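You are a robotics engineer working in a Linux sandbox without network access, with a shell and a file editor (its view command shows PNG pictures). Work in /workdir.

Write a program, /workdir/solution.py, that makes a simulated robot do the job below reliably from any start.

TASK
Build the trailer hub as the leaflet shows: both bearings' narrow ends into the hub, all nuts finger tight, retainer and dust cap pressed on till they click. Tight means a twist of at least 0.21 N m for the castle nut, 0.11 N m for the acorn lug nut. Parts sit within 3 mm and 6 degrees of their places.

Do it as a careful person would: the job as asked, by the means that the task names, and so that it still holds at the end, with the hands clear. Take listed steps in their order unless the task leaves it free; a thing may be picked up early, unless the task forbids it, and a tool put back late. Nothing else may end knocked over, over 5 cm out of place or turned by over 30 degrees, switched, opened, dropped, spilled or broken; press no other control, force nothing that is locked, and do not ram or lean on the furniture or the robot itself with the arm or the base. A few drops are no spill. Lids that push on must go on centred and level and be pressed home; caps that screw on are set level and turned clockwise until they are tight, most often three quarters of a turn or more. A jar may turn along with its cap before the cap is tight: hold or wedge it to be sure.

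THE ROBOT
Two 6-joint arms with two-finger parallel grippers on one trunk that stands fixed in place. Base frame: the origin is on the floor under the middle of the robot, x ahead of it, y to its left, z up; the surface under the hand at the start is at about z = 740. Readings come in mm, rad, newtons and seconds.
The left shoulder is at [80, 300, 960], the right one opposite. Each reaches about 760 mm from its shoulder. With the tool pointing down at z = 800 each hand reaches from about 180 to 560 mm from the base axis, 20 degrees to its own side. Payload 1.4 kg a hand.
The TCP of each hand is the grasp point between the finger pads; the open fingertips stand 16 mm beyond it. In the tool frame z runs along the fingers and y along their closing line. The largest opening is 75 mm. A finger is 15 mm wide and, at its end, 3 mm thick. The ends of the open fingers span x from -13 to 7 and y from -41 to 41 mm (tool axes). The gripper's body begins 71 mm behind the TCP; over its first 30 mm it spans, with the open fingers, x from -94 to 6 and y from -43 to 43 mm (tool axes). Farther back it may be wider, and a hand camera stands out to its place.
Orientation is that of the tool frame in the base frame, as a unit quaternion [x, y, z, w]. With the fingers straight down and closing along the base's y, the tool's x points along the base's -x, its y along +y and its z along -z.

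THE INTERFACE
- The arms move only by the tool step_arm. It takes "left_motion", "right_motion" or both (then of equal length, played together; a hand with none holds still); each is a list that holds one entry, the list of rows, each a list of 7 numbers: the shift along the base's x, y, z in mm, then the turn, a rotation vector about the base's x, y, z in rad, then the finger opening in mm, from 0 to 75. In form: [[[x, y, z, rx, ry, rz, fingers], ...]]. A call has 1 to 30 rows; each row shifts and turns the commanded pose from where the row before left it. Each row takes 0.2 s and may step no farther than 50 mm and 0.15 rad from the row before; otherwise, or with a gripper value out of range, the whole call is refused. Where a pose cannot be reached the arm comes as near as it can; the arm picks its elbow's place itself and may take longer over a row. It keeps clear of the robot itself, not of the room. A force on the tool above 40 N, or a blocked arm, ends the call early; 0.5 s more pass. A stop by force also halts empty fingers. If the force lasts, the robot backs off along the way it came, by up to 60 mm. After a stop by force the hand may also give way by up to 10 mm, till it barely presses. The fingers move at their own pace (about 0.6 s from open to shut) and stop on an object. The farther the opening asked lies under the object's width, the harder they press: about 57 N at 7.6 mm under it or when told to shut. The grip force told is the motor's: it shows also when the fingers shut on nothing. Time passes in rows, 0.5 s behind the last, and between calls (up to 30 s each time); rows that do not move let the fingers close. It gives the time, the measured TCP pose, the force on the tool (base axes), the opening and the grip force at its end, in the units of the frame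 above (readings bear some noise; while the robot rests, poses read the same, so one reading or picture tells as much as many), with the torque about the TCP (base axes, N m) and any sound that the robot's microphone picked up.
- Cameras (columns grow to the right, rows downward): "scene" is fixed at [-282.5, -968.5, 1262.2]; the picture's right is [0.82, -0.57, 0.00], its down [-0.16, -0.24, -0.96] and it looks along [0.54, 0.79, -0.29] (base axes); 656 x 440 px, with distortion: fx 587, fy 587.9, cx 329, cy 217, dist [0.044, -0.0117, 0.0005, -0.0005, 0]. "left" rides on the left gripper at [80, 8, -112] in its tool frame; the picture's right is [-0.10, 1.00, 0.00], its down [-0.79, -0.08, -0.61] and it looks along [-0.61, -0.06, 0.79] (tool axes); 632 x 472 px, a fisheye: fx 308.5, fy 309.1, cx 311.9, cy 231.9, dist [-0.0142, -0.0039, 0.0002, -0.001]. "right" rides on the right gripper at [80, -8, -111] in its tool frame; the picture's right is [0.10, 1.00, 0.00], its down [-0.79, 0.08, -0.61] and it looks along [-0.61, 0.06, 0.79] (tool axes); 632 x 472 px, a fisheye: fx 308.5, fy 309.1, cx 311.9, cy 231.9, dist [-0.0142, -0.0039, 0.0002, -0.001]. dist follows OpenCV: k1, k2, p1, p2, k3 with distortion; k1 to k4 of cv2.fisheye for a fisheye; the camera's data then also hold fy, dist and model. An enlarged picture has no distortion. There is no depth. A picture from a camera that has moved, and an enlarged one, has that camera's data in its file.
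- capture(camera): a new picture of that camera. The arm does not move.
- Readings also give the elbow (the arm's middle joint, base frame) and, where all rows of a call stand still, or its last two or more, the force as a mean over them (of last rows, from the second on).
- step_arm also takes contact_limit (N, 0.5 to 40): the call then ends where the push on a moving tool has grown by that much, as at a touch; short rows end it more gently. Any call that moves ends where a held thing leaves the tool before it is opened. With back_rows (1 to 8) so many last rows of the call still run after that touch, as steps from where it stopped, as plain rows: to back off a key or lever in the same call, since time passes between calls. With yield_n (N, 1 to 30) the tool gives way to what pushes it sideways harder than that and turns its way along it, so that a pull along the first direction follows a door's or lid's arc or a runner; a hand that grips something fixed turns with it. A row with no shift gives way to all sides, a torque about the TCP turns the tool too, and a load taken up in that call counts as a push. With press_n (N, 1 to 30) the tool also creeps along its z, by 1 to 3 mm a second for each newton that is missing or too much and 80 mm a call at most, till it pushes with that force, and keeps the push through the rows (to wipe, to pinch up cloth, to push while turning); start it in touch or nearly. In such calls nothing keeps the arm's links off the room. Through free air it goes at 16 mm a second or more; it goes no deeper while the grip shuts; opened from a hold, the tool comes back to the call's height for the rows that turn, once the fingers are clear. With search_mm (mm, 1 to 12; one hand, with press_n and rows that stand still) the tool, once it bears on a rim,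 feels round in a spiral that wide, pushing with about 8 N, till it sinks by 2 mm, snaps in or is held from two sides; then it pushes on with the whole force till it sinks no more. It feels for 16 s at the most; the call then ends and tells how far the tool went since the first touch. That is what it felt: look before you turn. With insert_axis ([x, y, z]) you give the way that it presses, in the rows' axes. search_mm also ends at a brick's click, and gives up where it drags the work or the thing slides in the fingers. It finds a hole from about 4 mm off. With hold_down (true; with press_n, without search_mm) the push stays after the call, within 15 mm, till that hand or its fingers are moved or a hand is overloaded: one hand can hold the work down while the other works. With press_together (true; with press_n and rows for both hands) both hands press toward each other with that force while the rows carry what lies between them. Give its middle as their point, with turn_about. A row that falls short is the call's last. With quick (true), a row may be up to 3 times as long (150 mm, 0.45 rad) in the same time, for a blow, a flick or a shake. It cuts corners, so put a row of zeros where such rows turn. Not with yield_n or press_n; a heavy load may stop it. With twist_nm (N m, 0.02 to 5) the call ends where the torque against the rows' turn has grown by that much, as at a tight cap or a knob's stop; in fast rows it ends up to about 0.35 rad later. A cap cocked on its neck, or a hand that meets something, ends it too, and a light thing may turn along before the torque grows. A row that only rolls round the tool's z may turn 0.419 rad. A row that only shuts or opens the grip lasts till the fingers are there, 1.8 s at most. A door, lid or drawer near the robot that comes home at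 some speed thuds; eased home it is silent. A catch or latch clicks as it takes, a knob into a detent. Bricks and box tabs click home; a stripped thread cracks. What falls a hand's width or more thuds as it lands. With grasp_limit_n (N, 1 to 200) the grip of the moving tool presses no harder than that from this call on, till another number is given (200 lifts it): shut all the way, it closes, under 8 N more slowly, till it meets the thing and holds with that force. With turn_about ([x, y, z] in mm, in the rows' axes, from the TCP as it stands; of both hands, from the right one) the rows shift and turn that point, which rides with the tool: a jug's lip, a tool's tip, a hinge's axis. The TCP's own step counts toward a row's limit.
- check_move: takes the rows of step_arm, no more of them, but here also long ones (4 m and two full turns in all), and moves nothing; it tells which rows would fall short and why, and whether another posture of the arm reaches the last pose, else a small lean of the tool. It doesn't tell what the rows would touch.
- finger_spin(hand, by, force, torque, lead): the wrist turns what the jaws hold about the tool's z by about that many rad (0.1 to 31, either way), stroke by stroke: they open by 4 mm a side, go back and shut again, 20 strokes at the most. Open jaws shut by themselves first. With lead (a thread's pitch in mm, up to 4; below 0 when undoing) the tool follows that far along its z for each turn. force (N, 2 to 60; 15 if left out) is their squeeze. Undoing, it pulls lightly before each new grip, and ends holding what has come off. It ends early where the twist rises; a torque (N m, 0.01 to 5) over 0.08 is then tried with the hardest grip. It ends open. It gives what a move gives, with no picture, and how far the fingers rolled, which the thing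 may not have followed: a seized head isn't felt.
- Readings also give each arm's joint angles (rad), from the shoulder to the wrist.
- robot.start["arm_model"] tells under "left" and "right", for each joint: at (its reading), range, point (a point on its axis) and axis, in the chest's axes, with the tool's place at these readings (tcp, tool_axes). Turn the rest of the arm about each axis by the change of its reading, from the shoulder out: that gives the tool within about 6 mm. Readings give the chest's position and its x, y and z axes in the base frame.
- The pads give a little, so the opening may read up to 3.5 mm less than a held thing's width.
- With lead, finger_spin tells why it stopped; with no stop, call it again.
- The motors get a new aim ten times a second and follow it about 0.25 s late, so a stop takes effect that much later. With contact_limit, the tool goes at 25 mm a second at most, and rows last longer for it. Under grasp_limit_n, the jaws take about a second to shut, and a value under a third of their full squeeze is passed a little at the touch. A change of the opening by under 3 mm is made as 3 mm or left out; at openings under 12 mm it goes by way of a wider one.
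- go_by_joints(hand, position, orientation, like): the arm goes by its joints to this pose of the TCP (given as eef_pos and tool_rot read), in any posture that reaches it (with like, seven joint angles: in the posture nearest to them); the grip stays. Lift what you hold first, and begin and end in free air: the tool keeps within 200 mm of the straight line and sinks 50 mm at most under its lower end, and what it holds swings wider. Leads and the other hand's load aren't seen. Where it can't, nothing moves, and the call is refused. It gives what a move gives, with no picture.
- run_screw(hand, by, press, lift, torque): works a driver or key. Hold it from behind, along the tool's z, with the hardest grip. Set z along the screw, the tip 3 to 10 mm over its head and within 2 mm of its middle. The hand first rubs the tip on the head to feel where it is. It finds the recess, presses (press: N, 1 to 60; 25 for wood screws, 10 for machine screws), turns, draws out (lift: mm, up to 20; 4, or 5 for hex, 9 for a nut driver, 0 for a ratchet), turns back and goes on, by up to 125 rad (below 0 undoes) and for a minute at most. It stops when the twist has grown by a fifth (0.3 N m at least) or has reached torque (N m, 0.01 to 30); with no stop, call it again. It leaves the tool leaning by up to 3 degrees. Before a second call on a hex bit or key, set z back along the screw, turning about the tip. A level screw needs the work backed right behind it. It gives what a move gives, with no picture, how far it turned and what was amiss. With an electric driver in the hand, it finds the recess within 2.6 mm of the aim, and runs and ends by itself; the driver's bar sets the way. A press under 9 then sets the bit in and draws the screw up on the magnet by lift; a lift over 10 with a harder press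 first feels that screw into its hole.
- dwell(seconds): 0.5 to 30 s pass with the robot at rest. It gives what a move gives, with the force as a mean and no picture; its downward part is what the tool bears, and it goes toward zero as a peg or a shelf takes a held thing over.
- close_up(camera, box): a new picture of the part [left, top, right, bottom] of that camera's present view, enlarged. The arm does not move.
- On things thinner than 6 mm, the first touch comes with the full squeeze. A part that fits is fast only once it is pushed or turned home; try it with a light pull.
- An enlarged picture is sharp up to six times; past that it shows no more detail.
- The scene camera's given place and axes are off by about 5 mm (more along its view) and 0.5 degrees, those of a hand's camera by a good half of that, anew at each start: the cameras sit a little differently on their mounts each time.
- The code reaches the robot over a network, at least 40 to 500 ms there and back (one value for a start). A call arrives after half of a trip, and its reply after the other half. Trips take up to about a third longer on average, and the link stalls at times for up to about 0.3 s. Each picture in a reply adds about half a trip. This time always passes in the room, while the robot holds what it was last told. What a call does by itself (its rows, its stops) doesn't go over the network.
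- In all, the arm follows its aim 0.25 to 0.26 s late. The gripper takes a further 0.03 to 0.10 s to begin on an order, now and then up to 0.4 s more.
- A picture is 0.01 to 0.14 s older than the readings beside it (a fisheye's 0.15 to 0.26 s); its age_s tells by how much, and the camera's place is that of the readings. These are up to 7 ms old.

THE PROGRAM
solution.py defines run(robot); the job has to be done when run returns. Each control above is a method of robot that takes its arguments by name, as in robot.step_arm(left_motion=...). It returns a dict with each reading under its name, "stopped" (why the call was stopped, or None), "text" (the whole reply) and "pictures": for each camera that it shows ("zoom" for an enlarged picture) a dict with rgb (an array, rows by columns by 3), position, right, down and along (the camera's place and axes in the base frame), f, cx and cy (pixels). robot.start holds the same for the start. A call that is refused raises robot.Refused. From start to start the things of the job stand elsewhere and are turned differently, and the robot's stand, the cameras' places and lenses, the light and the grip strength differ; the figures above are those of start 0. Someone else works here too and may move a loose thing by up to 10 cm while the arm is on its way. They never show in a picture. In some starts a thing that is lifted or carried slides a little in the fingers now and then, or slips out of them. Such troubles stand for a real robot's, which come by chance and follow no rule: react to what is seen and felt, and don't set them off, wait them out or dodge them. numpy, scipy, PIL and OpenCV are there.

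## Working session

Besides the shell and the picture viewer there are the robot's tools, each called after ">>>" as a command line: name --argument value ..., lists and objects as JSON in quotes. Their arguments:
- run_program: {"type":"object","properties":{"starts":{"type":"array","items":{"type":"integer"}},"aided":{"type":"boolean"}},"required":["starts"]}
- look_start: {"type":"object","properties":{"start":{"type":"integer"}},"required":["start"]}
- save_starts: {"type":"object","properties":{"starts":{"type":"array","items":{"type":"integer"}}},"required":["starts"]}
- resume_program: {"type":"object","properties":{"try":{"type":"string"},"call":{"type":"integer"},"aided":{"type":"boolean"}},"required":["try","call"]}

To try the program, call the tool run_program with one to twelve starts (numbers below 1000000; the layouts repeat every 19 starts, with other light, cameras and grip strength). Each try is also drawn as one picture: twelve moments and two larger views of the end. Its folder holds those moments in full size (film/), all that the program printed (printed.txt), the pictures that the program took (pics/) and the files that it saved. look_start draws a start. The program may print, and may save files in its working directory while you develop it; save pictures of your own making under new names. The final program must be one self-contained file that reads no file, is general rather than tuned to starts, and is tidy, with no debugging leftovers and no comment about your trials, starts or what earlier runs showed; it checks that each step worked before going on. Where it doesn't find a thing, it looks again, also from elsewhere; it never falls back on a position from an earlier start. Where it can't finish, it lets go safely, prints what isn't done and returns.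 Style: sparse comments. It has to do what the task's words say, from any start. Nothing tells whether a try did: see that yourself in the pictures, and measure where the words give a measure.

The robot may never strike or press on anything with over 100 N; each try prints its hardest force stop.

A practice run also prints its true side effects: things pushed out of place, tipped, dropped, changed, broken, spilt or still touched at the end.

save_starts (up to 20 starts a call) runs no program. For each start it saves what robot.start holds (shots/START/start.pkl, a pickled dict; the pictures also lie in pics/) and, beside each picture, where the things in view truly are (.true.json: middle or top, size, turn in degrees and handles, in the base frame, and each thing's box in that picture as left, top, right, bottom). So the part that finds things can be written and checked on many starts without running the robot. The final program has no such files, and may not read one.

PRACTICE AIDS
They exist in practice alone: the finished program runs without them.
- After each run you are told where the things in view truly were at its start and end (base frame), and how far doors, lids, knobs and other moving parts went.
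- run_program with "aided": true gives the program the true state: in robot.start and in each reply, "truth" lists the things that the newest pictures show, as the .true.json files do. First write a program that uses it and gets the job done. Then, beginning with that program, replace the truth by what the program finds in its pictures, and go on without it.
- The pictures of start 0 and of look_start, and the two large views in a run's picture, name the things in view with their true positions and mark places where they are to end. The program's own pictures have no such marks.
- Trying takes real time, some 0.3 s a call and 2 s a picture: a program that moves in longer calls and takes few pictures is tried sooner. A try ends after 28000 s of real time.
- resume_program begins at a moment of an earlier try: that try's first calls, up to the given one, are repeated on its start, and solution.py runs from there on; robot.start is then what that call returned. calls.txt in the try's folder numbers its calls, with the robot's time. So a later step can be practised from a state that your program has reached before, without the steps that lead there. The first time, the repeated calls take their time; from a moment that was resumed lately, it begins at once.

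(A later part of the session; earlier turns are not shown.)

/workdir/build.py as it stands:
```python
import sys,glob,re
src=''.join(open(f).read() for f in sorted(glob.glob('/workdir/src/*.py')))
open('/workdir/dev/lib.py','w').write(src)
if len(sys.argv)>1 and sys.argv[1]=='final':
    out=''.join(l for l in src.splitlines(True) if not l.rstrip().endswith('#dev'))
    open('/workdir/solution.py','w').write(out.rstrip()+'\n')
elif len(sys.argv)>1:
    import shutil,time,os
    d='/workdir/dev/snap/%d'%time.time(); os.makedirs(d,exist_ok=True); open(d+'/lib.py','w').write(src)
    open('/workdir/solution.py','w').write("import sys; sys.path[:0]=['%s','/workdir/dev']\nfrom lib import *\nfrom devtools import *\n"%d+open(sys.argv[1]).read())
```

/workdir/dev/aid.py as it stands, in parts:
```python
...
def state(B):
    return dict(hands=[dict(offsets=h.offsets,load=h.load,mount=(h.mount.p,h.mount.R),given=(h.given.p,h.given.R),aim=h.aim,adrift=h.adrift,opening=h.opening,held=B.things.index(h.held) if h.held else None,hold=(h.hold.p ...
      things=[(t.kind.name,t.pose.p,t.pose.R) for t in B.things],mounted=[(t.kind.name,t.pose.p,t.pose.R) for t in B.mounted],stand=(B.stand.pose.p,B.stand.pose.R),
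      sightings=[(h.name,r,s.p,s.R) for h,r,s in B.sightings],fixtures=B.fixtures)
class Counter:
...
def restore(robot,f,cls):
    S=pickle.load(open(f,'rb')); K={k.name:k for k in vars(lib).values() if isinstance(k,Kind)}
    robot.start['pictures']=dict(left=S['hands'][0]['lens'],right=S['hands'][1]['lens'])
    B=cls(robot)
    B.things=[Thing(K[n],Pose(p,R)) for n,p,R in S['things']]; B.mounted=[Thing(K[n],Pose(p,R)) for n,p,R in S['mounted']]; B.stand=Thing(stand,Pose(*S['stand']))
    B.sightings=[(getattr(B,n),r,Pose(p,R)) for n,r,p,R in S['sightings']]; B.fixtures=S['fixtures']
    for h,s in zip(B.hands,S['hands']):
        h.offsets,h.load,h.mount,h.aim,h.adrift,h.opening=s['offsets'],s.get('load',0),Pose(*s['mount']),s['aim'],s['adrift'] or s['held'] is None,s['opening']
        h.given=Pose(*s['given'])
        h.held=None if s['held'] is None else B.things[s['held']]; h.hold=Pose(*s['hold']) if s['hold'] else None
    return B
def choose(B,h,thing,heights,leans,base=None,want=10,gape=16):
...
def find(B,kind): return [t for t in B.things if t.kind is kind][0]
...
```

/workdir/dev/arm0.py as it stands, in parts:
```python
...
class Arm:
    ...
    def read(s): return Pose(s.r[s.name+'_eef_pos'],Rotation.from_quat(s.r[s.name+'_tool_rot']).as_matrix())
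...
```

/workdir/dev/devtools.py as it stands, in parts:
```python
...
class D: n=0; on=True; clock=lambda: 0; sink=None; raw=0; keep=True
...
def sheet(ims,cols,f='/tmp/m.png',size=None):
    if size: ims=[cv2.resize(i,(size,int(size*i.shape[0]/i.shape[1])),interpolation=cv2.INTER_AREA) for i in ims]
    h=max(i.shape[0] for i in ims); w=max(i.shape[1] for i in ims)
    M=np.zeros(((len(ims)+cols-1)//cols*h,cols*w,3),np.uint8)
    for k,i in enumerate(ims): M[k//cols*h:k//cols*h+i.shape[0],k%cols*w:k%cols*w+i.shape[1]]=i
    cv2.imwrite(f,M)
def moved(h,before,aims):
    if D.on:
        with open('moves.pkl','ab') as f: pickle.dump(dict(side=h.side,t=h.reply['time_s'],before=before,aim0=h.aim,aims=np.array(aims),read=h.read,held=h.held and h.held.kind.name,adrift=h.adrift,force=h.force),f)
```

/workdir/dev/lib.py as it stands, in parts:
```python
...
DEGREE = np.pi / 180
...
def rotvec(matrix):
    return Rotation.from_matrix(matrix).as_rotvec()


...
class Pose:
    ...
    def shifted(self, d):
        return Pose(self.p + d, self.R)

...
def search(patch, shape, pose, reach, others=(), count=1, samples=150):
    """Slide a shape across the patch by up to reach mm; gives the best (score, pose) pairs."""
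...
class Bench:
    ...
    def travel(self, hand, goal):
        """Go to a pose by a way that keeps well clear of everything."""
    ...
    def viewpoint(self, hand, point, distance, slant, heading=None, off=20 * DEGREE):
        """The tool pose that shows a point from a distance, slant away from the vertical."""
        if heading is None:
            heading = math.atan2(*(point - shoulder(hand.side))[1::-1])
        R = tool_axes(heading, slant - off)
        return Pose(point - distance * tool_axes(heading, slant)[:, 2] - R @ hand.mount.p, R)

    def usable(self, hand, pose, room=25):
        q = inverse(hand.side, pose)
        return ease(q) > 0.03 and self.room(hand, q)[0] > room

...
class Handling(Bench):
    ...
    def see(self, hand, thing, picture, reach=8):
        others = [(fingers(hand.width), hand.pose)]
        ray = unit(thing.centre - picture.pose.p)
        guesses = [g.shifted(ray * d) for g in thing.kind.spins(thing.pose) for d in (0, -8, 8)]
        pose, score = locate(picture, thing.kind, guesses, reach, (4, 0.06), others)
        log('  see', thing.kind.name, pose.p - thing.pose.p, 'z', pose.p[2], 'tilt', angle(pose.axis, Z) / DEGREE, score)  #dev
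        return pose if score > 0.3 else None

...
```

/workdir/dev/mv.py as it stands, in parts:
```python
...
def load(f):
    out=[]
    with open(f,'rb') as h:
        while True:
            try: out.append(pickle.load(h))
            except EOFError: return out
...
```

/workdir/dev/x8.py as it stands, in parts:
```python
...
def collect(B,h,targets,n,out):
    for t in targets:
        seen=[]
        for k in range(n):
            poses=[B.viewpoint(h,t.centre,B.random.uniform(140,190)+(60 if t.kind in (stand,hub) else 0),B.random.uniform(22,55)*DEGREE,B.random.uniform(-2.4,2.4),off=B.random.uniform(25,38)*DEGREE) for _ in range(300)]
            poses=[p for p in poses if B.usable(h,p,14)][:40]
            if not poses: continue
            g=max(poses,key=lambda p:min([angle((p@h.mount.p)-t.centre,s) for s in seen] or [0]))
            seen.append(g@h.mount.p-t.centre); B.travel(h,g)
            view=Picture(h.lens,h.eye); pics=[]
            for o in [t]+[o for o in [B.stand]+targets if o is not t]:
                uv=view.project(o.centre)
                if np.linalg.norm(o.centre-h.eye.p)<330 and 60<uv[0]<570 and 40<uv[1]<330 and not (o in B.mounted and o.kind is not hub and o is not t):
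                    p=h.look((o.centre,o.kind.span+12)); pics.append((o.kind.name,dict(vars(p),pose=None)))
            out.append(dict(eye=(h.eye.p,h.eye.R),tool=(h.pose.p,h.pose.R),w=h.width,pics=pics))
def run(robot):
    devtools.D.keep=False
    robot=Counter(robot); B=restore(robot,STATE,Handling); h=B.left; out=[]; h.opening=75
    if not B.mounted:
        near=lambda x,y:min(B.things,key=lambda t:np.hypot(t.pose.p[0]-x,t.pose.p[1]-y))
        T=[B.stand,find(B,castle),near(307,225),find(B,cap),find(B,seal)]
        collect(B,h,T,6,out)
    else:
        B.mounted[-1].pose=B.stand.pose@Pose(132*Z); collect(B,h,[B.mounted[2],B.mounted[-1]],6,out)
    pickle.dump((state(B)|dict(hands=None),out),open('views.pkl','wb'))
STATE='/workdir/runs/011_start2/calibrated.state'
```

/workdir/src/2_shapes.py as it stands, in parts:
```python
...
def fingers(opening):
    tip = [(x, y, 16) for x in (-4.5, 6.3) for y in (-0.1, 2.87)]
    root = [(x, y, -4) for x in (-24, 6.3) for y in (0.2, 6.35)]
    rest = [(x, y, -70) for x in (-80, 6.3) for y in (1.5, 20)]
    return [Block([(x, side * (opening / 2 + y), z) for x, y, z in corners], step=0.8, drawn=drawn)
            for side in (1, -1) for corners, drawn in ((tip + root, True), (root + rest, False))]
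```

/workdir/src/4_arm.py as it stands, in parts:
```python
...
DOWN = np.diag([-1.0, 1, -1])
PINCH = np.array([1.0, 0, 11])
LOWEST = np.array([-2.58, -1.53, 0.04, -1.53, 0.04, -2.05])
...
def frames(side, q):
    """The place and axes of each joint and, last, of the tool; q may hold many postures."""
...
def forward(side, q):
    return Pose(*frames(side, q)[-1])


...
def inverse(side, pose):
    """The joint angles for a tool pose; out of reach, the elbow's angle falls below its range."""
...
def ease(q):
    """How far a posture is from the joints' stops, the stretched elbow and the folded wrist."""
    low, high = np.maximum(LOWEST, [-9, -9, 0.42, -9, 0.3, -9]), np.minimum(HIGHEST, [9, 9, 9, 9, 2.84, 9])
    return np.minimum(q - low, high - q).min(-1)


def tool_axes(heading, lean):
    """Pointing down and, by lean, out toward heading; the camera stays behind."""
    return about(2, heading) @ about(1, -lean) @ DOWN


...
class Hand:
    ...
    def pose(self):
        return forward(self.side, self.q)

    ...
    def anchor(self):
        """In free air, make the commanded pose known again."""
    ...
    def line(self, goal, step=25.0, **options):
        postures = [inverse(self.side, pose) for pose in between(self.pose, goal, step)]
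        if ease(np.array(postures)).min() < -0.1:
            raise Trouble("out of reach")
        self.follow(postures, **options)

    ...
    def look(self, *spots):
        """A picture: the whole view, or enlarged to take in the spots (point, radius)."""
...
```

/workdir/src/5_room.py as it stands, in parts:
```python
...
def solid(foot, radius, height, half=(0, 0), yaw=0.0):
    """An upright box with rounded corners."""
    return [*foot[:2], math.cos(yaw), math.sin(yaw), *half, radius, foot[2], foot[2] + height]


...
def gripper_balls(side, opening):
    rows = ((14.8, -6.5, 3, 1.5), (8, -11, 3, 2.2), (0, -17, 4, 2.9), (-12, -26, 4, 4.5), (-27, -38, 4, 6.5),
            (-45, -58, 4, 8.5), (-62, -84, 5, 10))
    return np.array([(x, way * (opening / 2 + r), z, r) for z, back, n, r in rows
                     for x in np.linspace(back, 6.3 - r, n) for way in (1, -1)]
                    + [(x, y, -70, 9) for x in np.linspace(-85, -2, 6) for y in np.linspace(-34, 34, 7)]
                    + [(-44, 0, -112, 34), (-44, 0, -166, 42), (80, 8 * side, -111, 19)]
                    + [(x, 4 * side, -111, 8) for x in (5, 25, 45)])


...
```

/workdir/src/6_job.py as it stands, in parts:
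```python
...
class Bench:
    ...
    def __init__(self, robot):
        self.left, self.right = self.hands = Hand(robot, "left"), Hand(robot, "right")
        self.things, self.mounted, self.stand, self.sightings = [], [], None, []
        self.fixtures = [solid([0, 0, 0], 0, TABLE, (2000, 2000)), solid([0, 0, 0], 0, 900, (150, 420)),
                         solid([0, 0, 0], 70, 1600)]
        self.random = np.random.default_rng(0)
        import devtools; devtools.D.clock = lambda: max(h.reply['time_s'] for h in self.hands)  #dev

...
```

View /tmp/m.png

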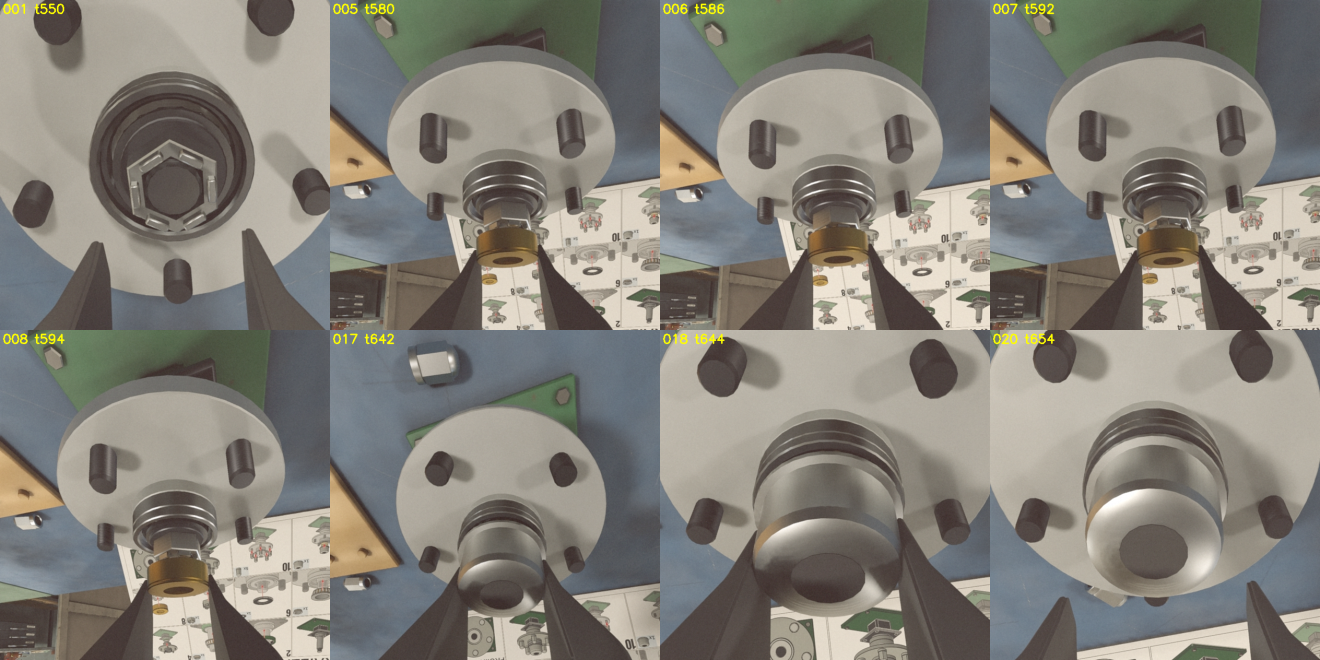

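```bash
cd /workdir
python3 - <<'E'
s=open('dev/x8.py').read()
a=s.index('def run(robot)')
s=s[:a]+'''def run(robot):
    devtools.D.keep=True
    robot=Counter(robot); B=restore(robot,'/workdir/runs/011_start2/calibrated.state',Handling); h=B.right; out=[]; h.opening=75
    near=lambda x,y:min(B.things,key=lambda t:np.hypot(t.pose.p[0]-x,t.pose.p[1]-y))
    for hd in (0.,.9,-.5):
        g=B.viewpoint(h,np.array([347,-44,750.]),330,35*DEGREE,hd+.5)
        if B.usable(h,g): B.travel(h,g); h.look((np.array([347,-44,750.]),170))
    for t in B.things:
        if t.pose.p[1]<50:
            p=h.look((t.centre,60))
            if t.kind is lug: continue
            q=B.see(h,t,p,25)
            if q: t.pose=q
    devtools.D.keep=False
    T=[find(B,washer),find(B,outer),find(B,inner),find(B,retainer)]
    collect(B,h,T,6,out)
    pickle.dump((state(B)|dict(hands=None),out),open('views.pkl','wb'))
'''
s=s.replace("for o in [t]+[o for o in [B.stand]+targets if o is not t]:","for o in [t]+[o for o in targets if o is not t]:")
open('dev/x12.py','w').write(s)
E
python3 build.py dev/x12.py
```

```text
(no output)
```

>>> resume_program --try "011_start2" --call 35

```text
start 2: the program crashed; ended at 225 s after 103 calls; force stops 1, the hardest at 44 N; side effects: wj hub board is still touched; picture: runs/038_start2/film.png
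truly, at the start (base frame, mm): hub grease seal middle [244.0, 370.0, 745.0], turned -85.0 degrees; tapered hub bearing middle [337.0, -32.0, 757.0], turned -138.0 degrees; alloy wheel hub middle [392.0, 498.0, 777.0], turned 173.0 degrees; tapered hub bearing middle [266.0, -113.0, 757.0], turned -94.0 degrees; spindle washer middle [350.0, -130.0, 759.0], turned -94.0 degrees; castle nut middle [294.0, 305.0, 748.0], turned 57.0 degrees; nut retainer middle [568.0, -88.0, 747.0], turned 147.0 degrees; hub dust cap middle [252.0, 497.0, 758.0], turned 118.0 degrees; acorn lug nut middle [307.0, 225.0, 750.0], turned 170.0 degrees; acorn lug nut middle [437.0, -206.0, 750.0], turned 149.0 degrees; acorn lug nut middle [486.0, -3.0, 750.0], turned -9.0 degrees; acorn lug nut middle [235.0, 125.0, 750.0], turned -42.0 degrees; acorn lug nut middle [533.0, 172.0, 750.0], turned 120.0 degrees; hub parts board middle [347.0, -44.0, 749.0], turned -94.0 degrees; leaflet middle [707.0, 279.0, 873.0], turned -93.0 degrees
truly, at the end (base frame, mm): hub grease seal middle [244.0, 370.0, 745.0], turned -85.0 degrees; tapered hub bearing middle [337.0, -302.0, 757.0], turned -158.0 degrees; alloy wheel hub middle [392.0, 498.0, 777.0], turned 173.0 degrees; tapered hub bearing middle [206.0, -372.0, 757.0], turned -80.0 degrees; spindle washer middle [296.0, -352.0, 757.0], turned -94.0 degrees; castle nut middle [294.0, 305.0, 748.0], turned 57.0 degrees; nut retainer middle [568.0, -88.0, 747.0], turned 147.0 degrees; hub dust cap middle [252.0, 497.0, 758.0], turned 118.0 degrees; acorn lug nut middle [307.0, 225.0, 750.0], turned 170.0 degrees; acorn lug nut middle [439.0, -232.0, 750.0], turned -150.0 degrees; acorn lug nut middle [486.0, -3.0, 750.0], turned -9.0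 degrees; acorn lug nut middle [235.0, 125.0, 750.0], turned -42.0 degrees; acorn lug nut middle [533.0, 172.0, 750.0], turned 120.0 degrees; hub parts board middle [266.0, -284.0, 749.0], turned -79.0 degrees; leaflet middle [707.0, 279.0, 873.0], turned -93.0 degrees
Traceback (most recent call last):
  File "solution.py", line 36, in run
    collect(B,h,T,6,out)
    ~~~~~~~^^^^^^^^^^^^^
  File "solution.py", line 14, in collect
    seen.append(g@h.mount.p-t.centre); B.travel(h,g)
                                       ~~~~~~~~^^^^^
  File "/workdir/dev/snap/1798455509/lib.py", line 794, in travel
    return hand.follow(best[::-stride][::-1], rest=2)
           ~~~~~~~~~~~^^^^^^^^^^^^^^^^^^^^^^^^^^^^^^^
  File "/workdir/dev/snap/1798455509/lib.py", line 556, in follow
    self.send(aims + aims[-1:] * rest, **options)
    ~~~~~~~~~^^^^^^^^^^^^^^^^^^^^^^^^^^^^^^^^^^^^
  File "/workdir/dev/snap/1798455509/lib.py", line 537, in send
    raise Trouble(self.reply["stopped"])
lib.Trouble: stopped in row 9 (right hand): the force on the tool passed its limit at 44 N (the readings are from after the stop); the commanded pose is now the measured one
```

```bash
cd /workdir && cut -c1-150 runs/038_start2/log.txt | head -50; cat dev/mv.py; python3 - <<'E'
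import pickle,sys,numpy as np
sys.path.insert(0,'dev'); from lib import *
np.set_printoptions(precision=3,suppress=True,linewidth=200)
f=open('runs/038_start2/moves.pkl','rb')
while 1:
    try: m=pickle.load(f)
    except EOFError: break
    print('%.0f'%m['t'],len(m['aims']),m['aims'][-1],(m['aims'][-1]-m['read'])*1000//1,forward(-1,m['read']).p.round(),m['force'])
E
```

```text
  78.1   travel right [271.35 -77.82 934.08] attempts 0 n 40
  84.1   travel right [ 326.47 -124.28  934.08] attempts 0 n 23
  87.9   travel right [264.4  -37.41 934.08] attempts 0 n 34
  92.7   see inner bearing [-2.41 -9.78 -2.84] z 746.91 tilt 0.58 0.72
  92.7   see outer bearing [ -2.64 -10.85  -3.14] z 746.61 tilt 0.53 0.74
  92.7   see washer [ -2.8  -10.28  -1.57] z 755.93 tilt 1.73 0.89
  92.7   see retainer [ -3.08 -11.47  -2.88] z 736.92 tilt 1.52 0.76
  92.7   travel right [ 356.07 -157.89  773.14] attempts 0 n 55
 101.9   travel right [ 356.49 -146.46  781.77] attempts 12 n 76
 112.4   travel right [ 349.2  -131.95  781.98] attempts 2 n 39
 118.6   travel right [ 338.39 -174.01  793.96] attempts 0 n 23
 123.1   travel right [ 357.15 -140.35  783.33] attempts 0 n 44
 130.0   travel right [ 322.22 -120.73  778.02] attempts 2 n 20
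 134.1   travel right [ 254.07 -129.6   792.3 ] attempts 4 n 31
 139.4   travel right [ 266.19 -114.76  788.93] attempts 24 n 49
 146.6   travel right [ 276.92 -152.03  784.76] attempts 41 n 83
 158.0   travel right [ 249.21 -116.95  787.94] attempts 0 n 46
 164.7   travel right [ 265.57 -139.08  803.15] attempts 0 n 37
 170.1   travel right [ 265.43 -107.48  790.34] attempts 21 n 58
 179.0   travel right [331.76 -35.45 801.1 ] attempts 2 n 43
 181.0   travel right [331.12 -16.98 788.55] attempts 2 n 35
 184.5   travel right [338.39 -70.93 794.39] attempts 6 n 66
 194.3   travel right [305.23 -39.29 796.96] attempts 2 n 35
 200.7   travel right [326.08 -41.02 796.05] attempts 0 n 40
 207.2   travel right [312.37 -67.85 775.46] attempts 4 n 21
 209.4   travel right [ 549.74 -113.32  789.08] attempts 10 n 47
 212.0   travel right [571.74 -78.48 779.21] attempts 10 n 64
 216.5   travel right [ 567.91 -111.09  779.07] attempts 10 n 42
 221.6   travel right [555.13 -89.44 782.91] attempts 16 n 72
import pickle,numpy as np,sys,glob
np.set_printoptions(precision=1,suppress=True,linewidth=200)
def load(f):
    out=[]
    with open(f,'rb') as h:
        while True:
            try: out.append(pickle.load(h))
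            except EOFError: return out
if __name__=='__main__':
    for m in load(glob.glob('/workdir/runs/'+sys.argv[1]+'*')[0]+'/moves.pkl')[int(sys.argv[2]):int(sys.argv[3])]:
        print('%.1f'%m['t'],len(m['aims']),'daim',(m['aims'][-1]-m['aim0'])*1e3,'dq',(m['read']-m['before'])*1e3,'res',(m['aims'][-1]-m['read'])*1e3)
84 22 [0.829 0.086 1.932 0.85  1.623 0.397] [  1.  13.  12. -17.   7.   4.] [267. -62. 935.] [ 0.2 -0.3  1.9]
88 14 [ 0.59   0.151  1.821  0.954  1.334 -0.724] [ -4.  18. -24.  12. -13. -10.] [ 324. -111.  936.] [-3.1 -1.4 -0.3]
93 19 [0.929 0.207 1.755 0.983 1.75  0.99 ] [  3.  16. -23.  11.  12.  11.] [260. -20. 936.] [-0.3 -3.1 -0.1]
102 30 [ 0.54   0.491  2.126  0.525  1.438 -1.768] [ -6.  16.  11. -13. -12. -14.] [ 355. -147.  773.] [-0.2  0.5  1.5]
112 40 [0.619 0.567 1.97  0.721 2.035 1.956] [ 6. 22.  6. -6. 13. 15.] [ 362. -131.  782.] [ 1.1 -0.8  0.7]
119 22 [0.533 0.485 2.085 0.342 1.537 0.139] [ -6.  16.   9. -15.  -8.  -8.] [ 348. -115.  784.] [-0.1  0.3  1.3]
123 14 [ 0.4    0.296  2.247  0.41   1.235 -1.013] [ -6. -16.  11.   3. -12. -11.] [ 338. -161.  798.] [ 1.9  0.8 -0.3]
130 24 [0.357 0.598 1.889 0.651 1.486 1.18 ] [ -7.  17. -13.   2.   9.  10.] [ 365. -124.  788.] [-2.6 -0.5  0.2]
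134 12 [0.615 0.436 2.179 0.375 1.764 1.115] [  6.  19.   5. -14.  12. -12.] [ 323. -105.  780.] [ 0.2 -0.6  1.8]
139 18 [ 0.772  0.272  2.351  0.366  1.463 -0.364] [  3.  14.  13. -19. -13. -14.] [ 249. -116.  793.] [ 0.2 -0.4  1.3]
147 27 [0.841 0.376 2.225 0.668 1.933 2.048] [ -2.  18.  12. -21.  10.   1.] [ 266. -100.  789.] [ 1.3 -1.1  1. ]
158 44 [ 0.567  0.29   2.361  0.5    1.207 -1.598] [-12.  15.  14. -13. -16. -20.] [ 275. -141.  786.] [-1.   0.8  0.9]
165 25 [0.621 0.522 2.043 0.696 1.435 0.709] [  5.  20. -11.   1.  10.  11.] [253. -99. 791.] [-1.8 -1.3  1.3]
170 21 [ 0.951  0.292  2.289  0.562  1.719 -1.136] [  35.  -33.   34.  -29.   41. -191.] [ 256. -132.  800.] [0.7 1.8 0.2]
179 31 [0.547 0.284 2.402 0.406 1.42  1.918] [ -20.   69.  -30.   21.  -35. -122.] [275. -94. 800.] [-0.1 -0.1  1.5]
181 24 [0.788 0.793 1.452 0.884 1.544 0.091] [  224.   578.  -984.   504.    91. -1951.] [274. -95. 799.] [0.4 0.7 1.3]
184 20 [0.818 0.679 1.68  0.82  1.767 2.05 ] [ 250.  341. -748.  531.  318.    5.] [276. -92. 772.] [-2.6 -4.6 10.3]
194 35 [ 0.638  0.505  1.957  0.532  1.132 -1.204] [ -23.   66. -198.  -75. -302. -260.] [ 282. -143.  780.] [-0.3  0.4  3.2]
201 20 [0.873 0.429 2.109 0.285 1.791 0.773] [ 247.   64. -222.  -65.  290.   -7.] [ 251. -110.  772.] [ 1.6 -0.9  2.3]
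207 22 [ 0.925  0.636  1.756  0.73   1.592 -1.199] [ -84.   26. -267.   24. -253. -385.] [ 268. -112.  777.] [ 0.4 -1.2  1. ]
209 13 [ 0.749  0.482  2.129  0.242  1.439 -0.208] [-283. -155.   37. -508. -485.  395.] [ 244. -150.  775.] [ 0.1 -1.6  0. ]
212 26 [ 0.347  1.03   1.043  0.723  1.281 -0.588] [ -686.   393. -1049.   -29.  -654.   -17.] [ 244. -151.  776.] [ 0.7 -0.9  0.5]
216 34 [0.281 1.327 0.555 1.143 1.32  1.949] [-166.  294. -761.  -35. -405. 2208.] [ 378. -188.  763.] [-5.5 -2.   9.1]
222 23 [ 0.44   1.315  0.557  1.259  1.494 -1.89 ] [ -121.   982. -2308.  1577.  -504.    97.] [ 306. -270.  765.] [-5.6 -1.6 15.5]
```

```bash
cd /workdir && cat > dev/x13.py <<'E'
from aid import *
def rows_of(h,qs):
    rows=[]; a=forward(h.side,h.aim)
    for q in qs:
        b=forward(h.side,q); rows.append([*(b.p-a.p).tolist(),*rotvec(b.R@a.R.T).tolist(),75.]); a=b
    return rows
def run(robot):
    B=Handling(robot); out=[]
    B.left.anchor(); B.right.anchor(); h=B.right
    a=np.array([0.621,0.522,2.043,0.696,1.435,0.709]); b=np.array([0.951,0.292,2.289,0.562,1.719,-1.136])
    qs=list(np.linspace(h.aim,a,8)[1:])+list(np.linspace(a,b,15)[1:])
    r=robot.check_move(right_motion=[rows_of(h,qs)]); log(r['text'],{k:v for k,v in r.items() if k!='text'})
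    for k in range(500):
        h=B.hands[k%2]
        while 1:
            p=np.array([B.random.uniform(190,420),B.random.uniform(-200,600)*h.side,B.random.choice([750,790,880,960])])
            q=inverse(h.side,Pose(p,tool_axes(B.random.uniform(-3.1,3.1),B.random.uniform(-40,50)*DEGREE)))
            if ease(q)>-0.03: break
        qs=np.linspace(h.aim,q,13)[1:]
        r=robot.check_move(**{h.name+'_motion':[rows_of(h,qs)]}); out.append((h.side,qs,r['text']))
    pickle.dump((out,B.left.aim,B.right.aim),open('checks.pkl','wb'))
E
python3 build.py dev/x13.py
```

```text
(no output)
```

>>> run_program --starts '[0]'

```text
start 0: the program ran to its end; ended at 98 s after 503 calls; force stops 0; side effects: none; picture: runs/039_start0/film.png
truly, at the start (base frame, mm): hub grease seal middle [276.0, -129.0, 745.0], turned -108.0 degrees; tapered hub bearing middle [454.0, -177.0, 757.0], turned -34.0 degrees; alloy wheel hub middle [389.0, 363.0, 777.0], turned 4.0 degrees; tapered hub bearing middle [350.0, -230.0, 757.0], turned -90.0 degrees; spindle washer middle [435.0, -240.0, 759.0], turned -90.0 degrees; castle nut middle [515.0, 171.0, 754.0], turned -21.0 degrees; nut retainer middle [519.0, 88.0, 754.0], turned 88.0 degrees; hub dust cap middle [280.0, 187.0, 758.0], turned -99.0 degrees; acorn lug nut middle [585.0, -192.0, 750.0], turned -145.0 degrees; acorn lug nut middle [582.0, -135.0, 750.0], turned 133.0 degrees; acorn lug nut middle [406.0, -10.0, 752.0], turned 123.0 degrees; acorn lug nut middle [369.0, -117.0, 760.0], turned 5.0 degrees; acorn lug nut middle [488.0, -303.0, 750.0], turned 100.0 degrees; hub parts board middle [425.0, -155.0, 749.0], turned -90.0 degrees; leaflet middle [753.0, 110.0, 873.0], turned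 -104.0 degrees
truly, at the end (base frame, mm): hub grease seal middle [276.0, -129.0, 745.0], turned -108.0 degrees; tapered hub bearing middle [454.0, -177.0, 757.0], turned -34.0 degrees; alloy wheel hub middle [389.0, 363.0, 777.0], turned 4.0 degrees; tapered hub bearing middle [350.0, -230.0, 757.0], turned -90.0 degrees; spindle washer middle [435.0, -240.0, 759.0], turned -90.0 degrees; castle nut middle [515.0, 171.0, 754.0], turned -21.0 degrees; nut retainer middle [519.0, 88.0, 754.0], turned 88.0 degrees; hub dust cap middle [280.0, 187.0, 758.0], turned -99.0 degrees; acorn lug nut middle [585.0, -192.0, 750.0], turned -145.0 degrees; acorn lug nut middle [582.0, -135.0, 750.0], turned 133.0 degrees; acorn lug nut middle [406.0, -10.0, 752.0], turned 123.0 degrees; acorn lug nut middle [369.0, -117.0, 760.0], turned 5.0 degrees; acorn lug nut middle [488.0, -303.0, 750.0], turned 100.0 degrees; hub parts board middle [425.0, -155.0, 749.0], turned -90.0 degrees; leaflet middle [753.0, 110.0, 873.0], turned -104.0 degrees
```

```bash
cd /workdir && cut -c1-1500 runs/039_start0/log.txt; python3 - <<'E'
import pickle,sys,re,collections,numpy as np
sys.path.insert(0,'dev'); from lib import *
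out,_,_=pickle.load(open('runs/039_start0/checks.pkl','rb'))
c=collections.Counter(re.sub(r'-?[\d.]+','#',l) for s,q,t in out for l in t.split('\n'))
for k,v in c.most_common(14): print(v,k[:330])
E
```

```text
   1.8 right hand would fall short: row 21 (row 21: the arm would meet the robot's body; short by 6.0 mm and 0.175 rad; no clear posture reaches the last pose from here; it does with the tool turned by [-0.122, 0.227, -0.035] rad about the base axes) {'stopped': None, 'right hand would fall short': "row 21 (row 21: the arm would meet the robot's body; short by 6.0 mm and 0.175 rad; no clear posture reaches the last pose from here; it does with the tool turned by [-0.122, 0.227, -0.035] rad about the base axes)", 'pictures': {}}
449 every row is in reach
16 right hand would fall short: row # (row #: the arm would meet the robot's body; short by # mm and # rad; no clear posture reaches the last pose from here; it does with the tool turned by [#, #, #] rad about the base axes)
8 left hand would fall short: row # (row #: the arm would meet the robot's body; short by # mm and # rad; no clear posture reaches the last pose from here; it does with the tool turned by [#, #, #] rad about the base axes)
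4 left hand would fall short: row #, # (row #: the arm would meet the robot's body; short by # mm and # rad; no clear posture reaches the last pose from here; it does with the tool turned by [#, #, #] rad about the base axes)
4 right hand would fall short: row #, # (row #: the arm would meet the robot's body; short by # mm and # rad; no clear posture reaches the last pose from here; it does with the tool turned by [#, #, #] rad about the base axes)
4 right hand would fall short: row #, # (row #: the arm would meet the robot's body; short by # mm and # rad; no clear posture reaches the last pose from here)
3 left hand would fall short: row #, # (row #: the arm would meet the robot's body; short by # mm and # rad; no clear posture reaches the last pose from here)
3 right hand would fall short: row #, #, # (row #: the arm would meet the robot's body; short by # mm and # rad; no clear posture reaches the last pose from here; it does with the tool turned by [#, #, #] rad about the base axes)
2 right hand would fall short: row #, #, #, # (row #: the arm would meet the robot's body; short by # mm and # rad; no clear posture reaches the last pose from here; it does with the tool turned by [#, #, #] rad about the base axes)
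2 right hand would fall short: row # (row #: joint # at its end (# is at the shoulder); short by # mm and # rad; no clear posture reaches the last pose from here; it does with the tool turned by [#, #, #] rad about the base axes)
1 left hand would fall short: row #, #, #, # (row #: the arm would meet the robot's body; short by # mm and # rad; no clear posture reaches the last pose from here; it does with the tool turned by [#, #, #] rad about the base axes)
1 left hand would fall short: row # (row #: joint # at its end (# is at the shoulder); short by # mm and # rad; no clear posture reaches the last pose from here; it does with the tool turned by [#, #, #] rad about the base axes)
1 left hand would fall short: row #, #, #, # (row #: the arm would meet the robot's body; short by # mm and # rad; no clear posture reaches the last pose from here)
1 right hand would fall short: row #, #, #, # (row #: the arm would meet the robot's body; short by # mm and # rad; no clear posture reaches the last pose from here)
```

```bash
cd /workdir && python3 - <<'E'
import pickle,sys,re,collections,numpy as np
sys.path.insert(0,'dev'); from lib import *
np.set_printoptions(precision=0,suppress=True,linewidth=200)
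out,_,_=pickle.load(open('runs/039_start0/checks.pkl','rb'))
import matplotlib; matplotlib.use('Agg'); import matplotlib.pyplot as plt
fig,ax=plt.subplots(2,3,figsize=(14,8))
for s,qs,t in out:
    m=re.search(r'fall short: row (\d+)',t)
    if m and 'body' not in t: continue
    k=int(m.group(1))-1 if m else 11
    for q,bad in [(qs[k],bool(m))]+([(qs[k-1],False)] if m else []):
        P=forward(s,q); ch=frames(s,q)
        for j,pt in enumerate((P@[80,8*s,-111],P@[-44,0,-112],ch[3][0])):
            ax[0,j].plot(pt[0],pt[2],'r.' if bad else 'b.',ms=5 if bad else 2); ax[1,j].plot(pt[0],pt[1]*s,'r.' if bad else 'b.',ms=5 if bad else 2)
for a in ax.ravel(): a.grid(); a.set_xlim(50,350)
plt.tight_layout(); plt.savefig('/tmp/m.png',dpi=85)
E
```

```text
Traceback (most recent call last):
  File "<stdin>", line 5, in <module>
ModuleNotFoundError: No module named 'matplotlib'
```

View /tmp/m.png

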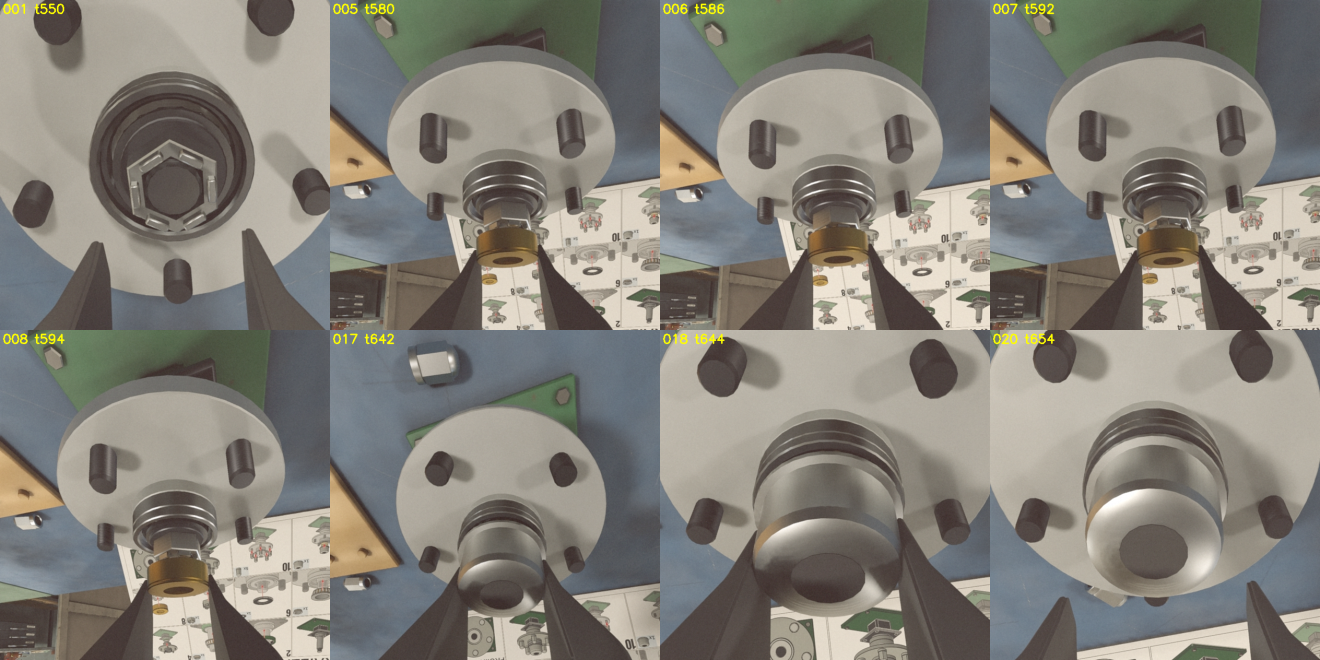

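```bash
cd /workdir && python3 - <<'E'
import pickle,sys,re,collections,numpy as np,cv2
sys.path.insert(0,'dev'); from lib import *
out,_,_=pickle.load(open('runs/039_start0/checks.pkl','rb'))
im=np.full((760,900,3),255,np.uint8)
for j in range(3):
  for x in range(50,350,50): cv2.line(im,(300*j+x-50,0),(300*j+x-50,760),(200,200,200)); cv2.putText(im,str(x),(300*j+x-48,12),0,.35,(0,0,0))
for z in range(750,1150,50): cv2.line(im,(0,1120-z),(900,1120-z),(200,200,200)); cv2.putText(im,str(z),(0,1118-z),0,.35,(0,0,0))
for y in range(-100,600,100): cv2.line(im,(0,700-y//2),(900,700-y//2),(200,200,200)); cv2.putText(im,str(y),(0,698-y//2),0,.35,(0,0,0))
for s,qs,t in out:
    m=re.search(r'fall short: row (\d+)',t)
    if m and 'body' not in t: continue
    k=int(m.group(1))-1 if m else 11
    for q,bad in [(qs[k],bool(m))]+([(qs[k-1],False)] if m else []):
        P=forward(s,q); ch=frames(s,q)
        for j,pt in enumerate((P@[80,8*s,-111],P@[-44,0,-112],ch[3][0])):
            if pt[0]>345: continue
            for v in (1120-pt[2],700-pt[1]*s/2): cv2.circle(im,(int(300*j+pt[0]-50),int(v)),3 if bad else 1,(0,0,255) if bad else (255,0,0),-1)
cv2.imwrite('/tmp/m.png',im)
E
```

```text
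(no output)
```

View /tmp/m.png

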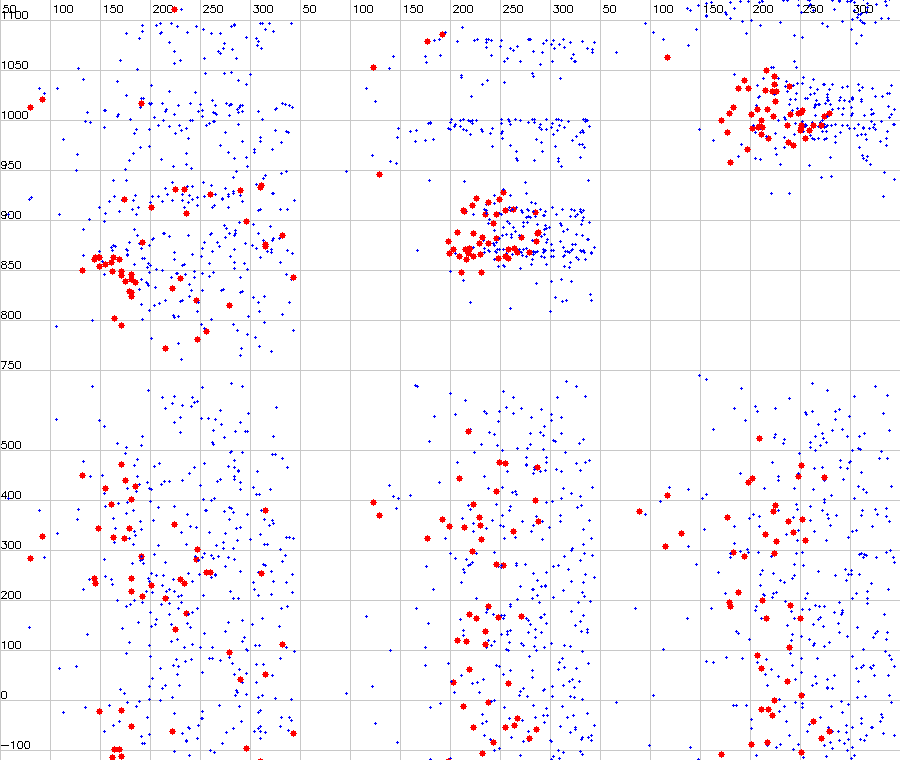

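```bash
cd /workdir && cat > /tmp/f.py <<'E'
import pickle,sys,re,collections,numpy as np,cv2
sys.path.insert(0,'dev'); from lib import *
from scipy.optimize import differential_evolution
np.set_printoptions(precision=0,suppress=True,linewidth=200)
out,_,_=pickle.load(open('runs/039_start0/checks.pkl','rb'))
P=[];R=[];Y_=[];S=[];Q=[]
for s,qs,t in out:
    m=re.search(r'fall short: row (\d+)',t)
    if m and 'body' not in t: continue
    k=int(m.group(1))-1 if m else 11
    for q,bad in [(qs[k],bool(m))]+[(q,False) for q in qs[max(0,k-2):k]]:
        T=forward(s,q); P.append(T.p);R.append(T.R);Y_.append(bad);S.append(s);Q.append(q)
P,R,Y_,S=map(np.array,(P,R,Y_,S))
def d(v):
    x0,z0,cr,xa,xb,w,za,zb,yw=v
    pts=np.array([(x,y,z) for x in (xa,xb) for y in np.linspace(-w,w,9) for z in (za,zb)]+[(80,0,-111)])
    W=P[:,None]+pts@R.transpose(0,2,1)
    u=np.stack([W[...,0]-x0,W[...,2]-z0,abs(W[...,1])-yw]); g=np.linalg.norm(u.clip(0),axis=0)+u.max(0).clip(None,0); g[:,-1]-=cr
    return g.min(1)
def cost(v):
    g=d(v); return np.minimum(np.logaddexp(0,np.where(Y_,g,-g)/3),4).sum()
f=differential_evolution(cost,[(100,190),(780,930),(15,50),(-110,-40),(-30,30),(40,120),(-110,-60),(-170,-100),(380,700)],maxiter=60,popsize=12,seed=1,tol=1e-3)
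print(f.x,f.fun); g=d(f.x)
for i in np.nonzero(np.where(Y_,g>3,g<-3))[0]: print(Y_[i],round(g[i]),P[i],(np.array(Q[i])*100).round())
E
time python3 /tmp/f.py
```

```text
[ 169.  853.   15.  -78.   -0.   59.  -60. -107.  430.] 46.55501794908267
True 8 [228. 260. 800.] [  4. -12. 272.  57. 163. 179.]
True 152 [212. 368. 967.] [-44. -80. 241.  98. 154.  -4.]
True 145 [196. 333. 960.] [-11. -90. 245. 107. 176.  31.]
True 129 [ 217. -384.  977.] [-120.  -79.  250.  120.  108.  170.]
False -3 [ 204. -247.  750.] [ 16.  26. 268.  25. 154.  60.]
True 3 [ 219. -158.  797.] [ 83.  27. 234.  59. 160. -40.]
True 16 [224.   6. 790.] [ 107.   50.  198.   63.  130. -144.]
False -4 [270. 277. 792.] [-46.  12. 282.  12. 111. 161.]
True 10 [ 268. -201.  815.] [  72.    2.  255.   50.  168. -155.]
True 31 [197. 294. 880.] [-108.  -42.  282.   99.  100.  114.]
True 4 [259. -35. 750.] [ 99.  62. 200.  66. 193. 193.]
real	0m24.913s
user	0m15.200s
sys	0m10.424s
```

```bash
cd /workdir && ls runs/037_start2/film | tail -3; python3 - <<'E'
import cv2,glob
fs=sorted(glob.glob('/workdir/runs/036_start2/film/*'))
print(len(fs),cv2.imread(fs[0]).shape)
ims=[cv2.imread(f) for f in (fs[3],fs[-2],fs[-1])]
import sys; sys.path.insert(0,'/workdir/dev'); from devtools import sheet
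sheet(ims[1:],2,size=700)
E
```

```text
09_591s.png
10_626s.png
11_654s.png
12 (400, 640, 3)
```

View /tmp/m.png

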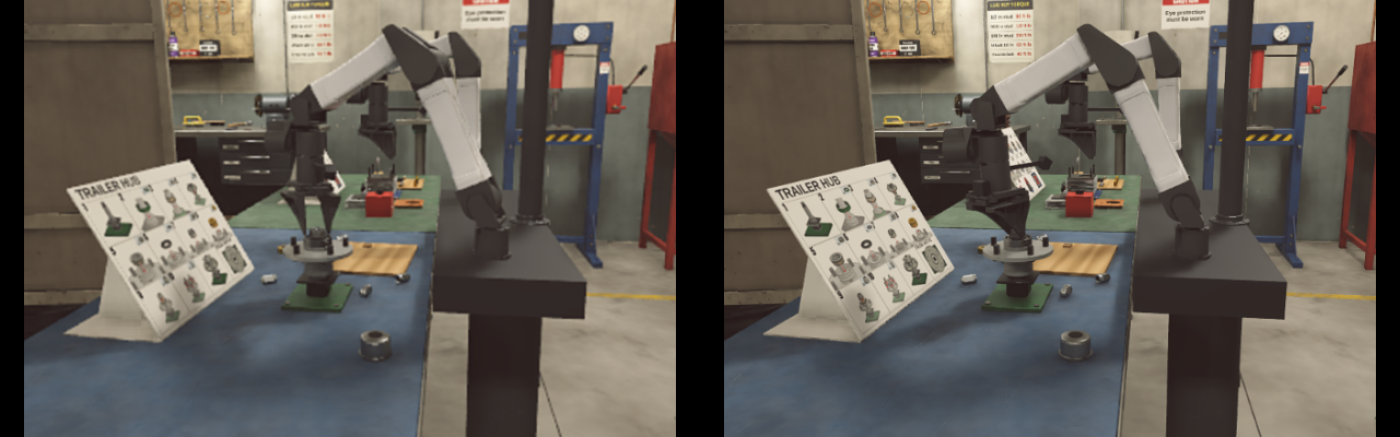

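```bash
cd /workdir
python3 - <<'E'
import re
def sub(f,a,b):
    s=open(f).read(); assert a in s,(f,a); open(f,'w').write(s.replace(a,b))
sub('src/6_job.py','''solid([0, 0, 0], 0, 900, (150, 420)),
                         solid([0, 0, 0], 70, 1600)]''','''solid([0, 0, 0], 0, 860, (174, 440)),
                         solid([0, 0, 0], 70, 1600), solid([60, 300, 0], 75, 1060), solid([60, -300, 0], 75, 1060)]''')
sub('src/2_shapes.py','(-4.5, 6.3)','(-3.5, 7.3)'); sub('src/2_shapes.py','(-24, 6.3)','(-23, 7.3)'); sub('src/2_shapes.py','(-80, 6.3)','(-79, 7.3)')
sub('src/4_arm.py','PINCH = np.array([1.0, 0, 11])','PINCH = np.array([2.0, 0, 11])')
sub('src/5_room.py','''    rows = ((14.8, -6.5, 3, 1.5), (8, -11, 3, 2.2), (0, -17, 4, 2.9), (-12, -26, 4, 4.5), (-27, -38, 4, 6.5),''','''    rows = ((14.8, -5.5, 3, 1.5), (8, -10, 3, 2.2), (0, -16, 4, 2.9), (-12, -25, 4, 4.5), (-27, -37, 4, 6.5),''')
sub('src/5_room.py','6.3 - r','7.3 - r')
sub('src/4_arm.py','np.maximum(LOWEST, [-9, -9, 0.42','np.maximum(LOWEST, [-9, -0.65, 0.42')
sub('dev/devtools.py','force=h.force)',"force=h.force,torque=np.array(h.reply[h.name+'_ft_torque']),text=h.reply['text'])")
sub('dev/aid.py',"B.fixtures=S['fixtures']","B.fixtures=S['fixtures'] if S.get('v') else B.fixtures")
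sub('dev/aid.py',"fixtures=B.fixtures)","fixtures=B.fixtures,v=1)")
sub('dev/aid.py',"        h.given=Pose(*s['given'])\n","        h.given=Pose(*s['given'])\n        if not S.get('v'): h.mount=h.mount.shifted(X)\n")
E
python3 build.py dev/x12.py
```

```text
(no output)
```

>>> resume_program --try "011_start2" --call 35

```text
start 2: the program ran to its end; ended at 250 s after 101 calls; force stops 0; side effects: none; picture: runs/040_start2/film.png
truly, at the start (base frame, mm): hub grease seal middle [244.0, 370.0, 745.0], turned -85.0 degrees; tapered hub bearing middle [337.0, -32.0, 757.0], turned -138.0 degrees; alloy wheel hub middle [392.0, 498.0, 777.0], turned 173.0 degrees; tapered hub bearing middle [266.0, -113.0, 757.0], turned -94.0 degrees; spindle washer middle [350.0, -130.0, 759.0], turned -94.0 degrees; castle nut middle [294.0, 305.0, 748.0], turned 57.0 degrees; nut retainer middle [568.0, -88.0, 747.0], turned 147.0 degrees; hub dust cap middle [252.0, 497.0, 758.0], turned 118.0 degrees; acorn lug nut middle [307.0, 225.0, 750.0], turned 170.0 degrees; acorn lug nut middle [437.0, -206.0, 750.0], turned 149.0 degrees; acorn lug nut middle [486.0, -3.0, 750.0], turned -9.0 degrees; acorn lug nut middle [235.0, 125.0, 750.0], turned -42.0 degrees; acorn lug nut middle [533.0, 172.0, 750.0], turned 120.0 degrees; hub parts board middle [347.0, -44.0, 749.0], turned -94.0 degrees; leaflet middle [707.0, 279.0, 873.0], turned -93.0 degrees
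truly, at the end (base frame, mm): hub grease seal middle [244.0, 370.0, 745.0], turned -85.0 degrees; tapered hub bearing middle [337.0, -32.0, 757.0], turned -138.0 degrees; alloy wheel hub middle [392.0, 498.0, 777.0], turned 173.0 degrees; tapered hub bearing middle [266.0, -113.0, 757.0], turned -94.0 degrees; spindle washer middle [350.0, -130.0, 759.0], turned -94.0 degrees; castle nut middle [294.0, 305.0, 748.0], turned 57.0 degrees; nut retainer middle [568.0, -88.0, 747.0], turned 147.0 degrees; hub dust cap middle [252.0, 497.0, 758.0], turned 118.0 degrees; acorn lug nut middle [307.0, 225.0, 750.0], turned 170.0 degrees; acorn lug nut middle [437.0, -206.0, 750.0], turned 149.0 degrees; acorn lug nut middle [486.0, -3.0, 750.0], turned -9.0 degrees; acorn lug nut middle [235.0, 125.0, 750.0], turned -42.0 degrees; acorn lug nut middle [533.0, 172.0, 750.0], turned 120.0 degrees; hub parts board middle [347.0, -44.0, 749.0], turned -94.0 degrees; leaflet middle [707.0, 279.0, 873.0], turned -93.0 degrees
```

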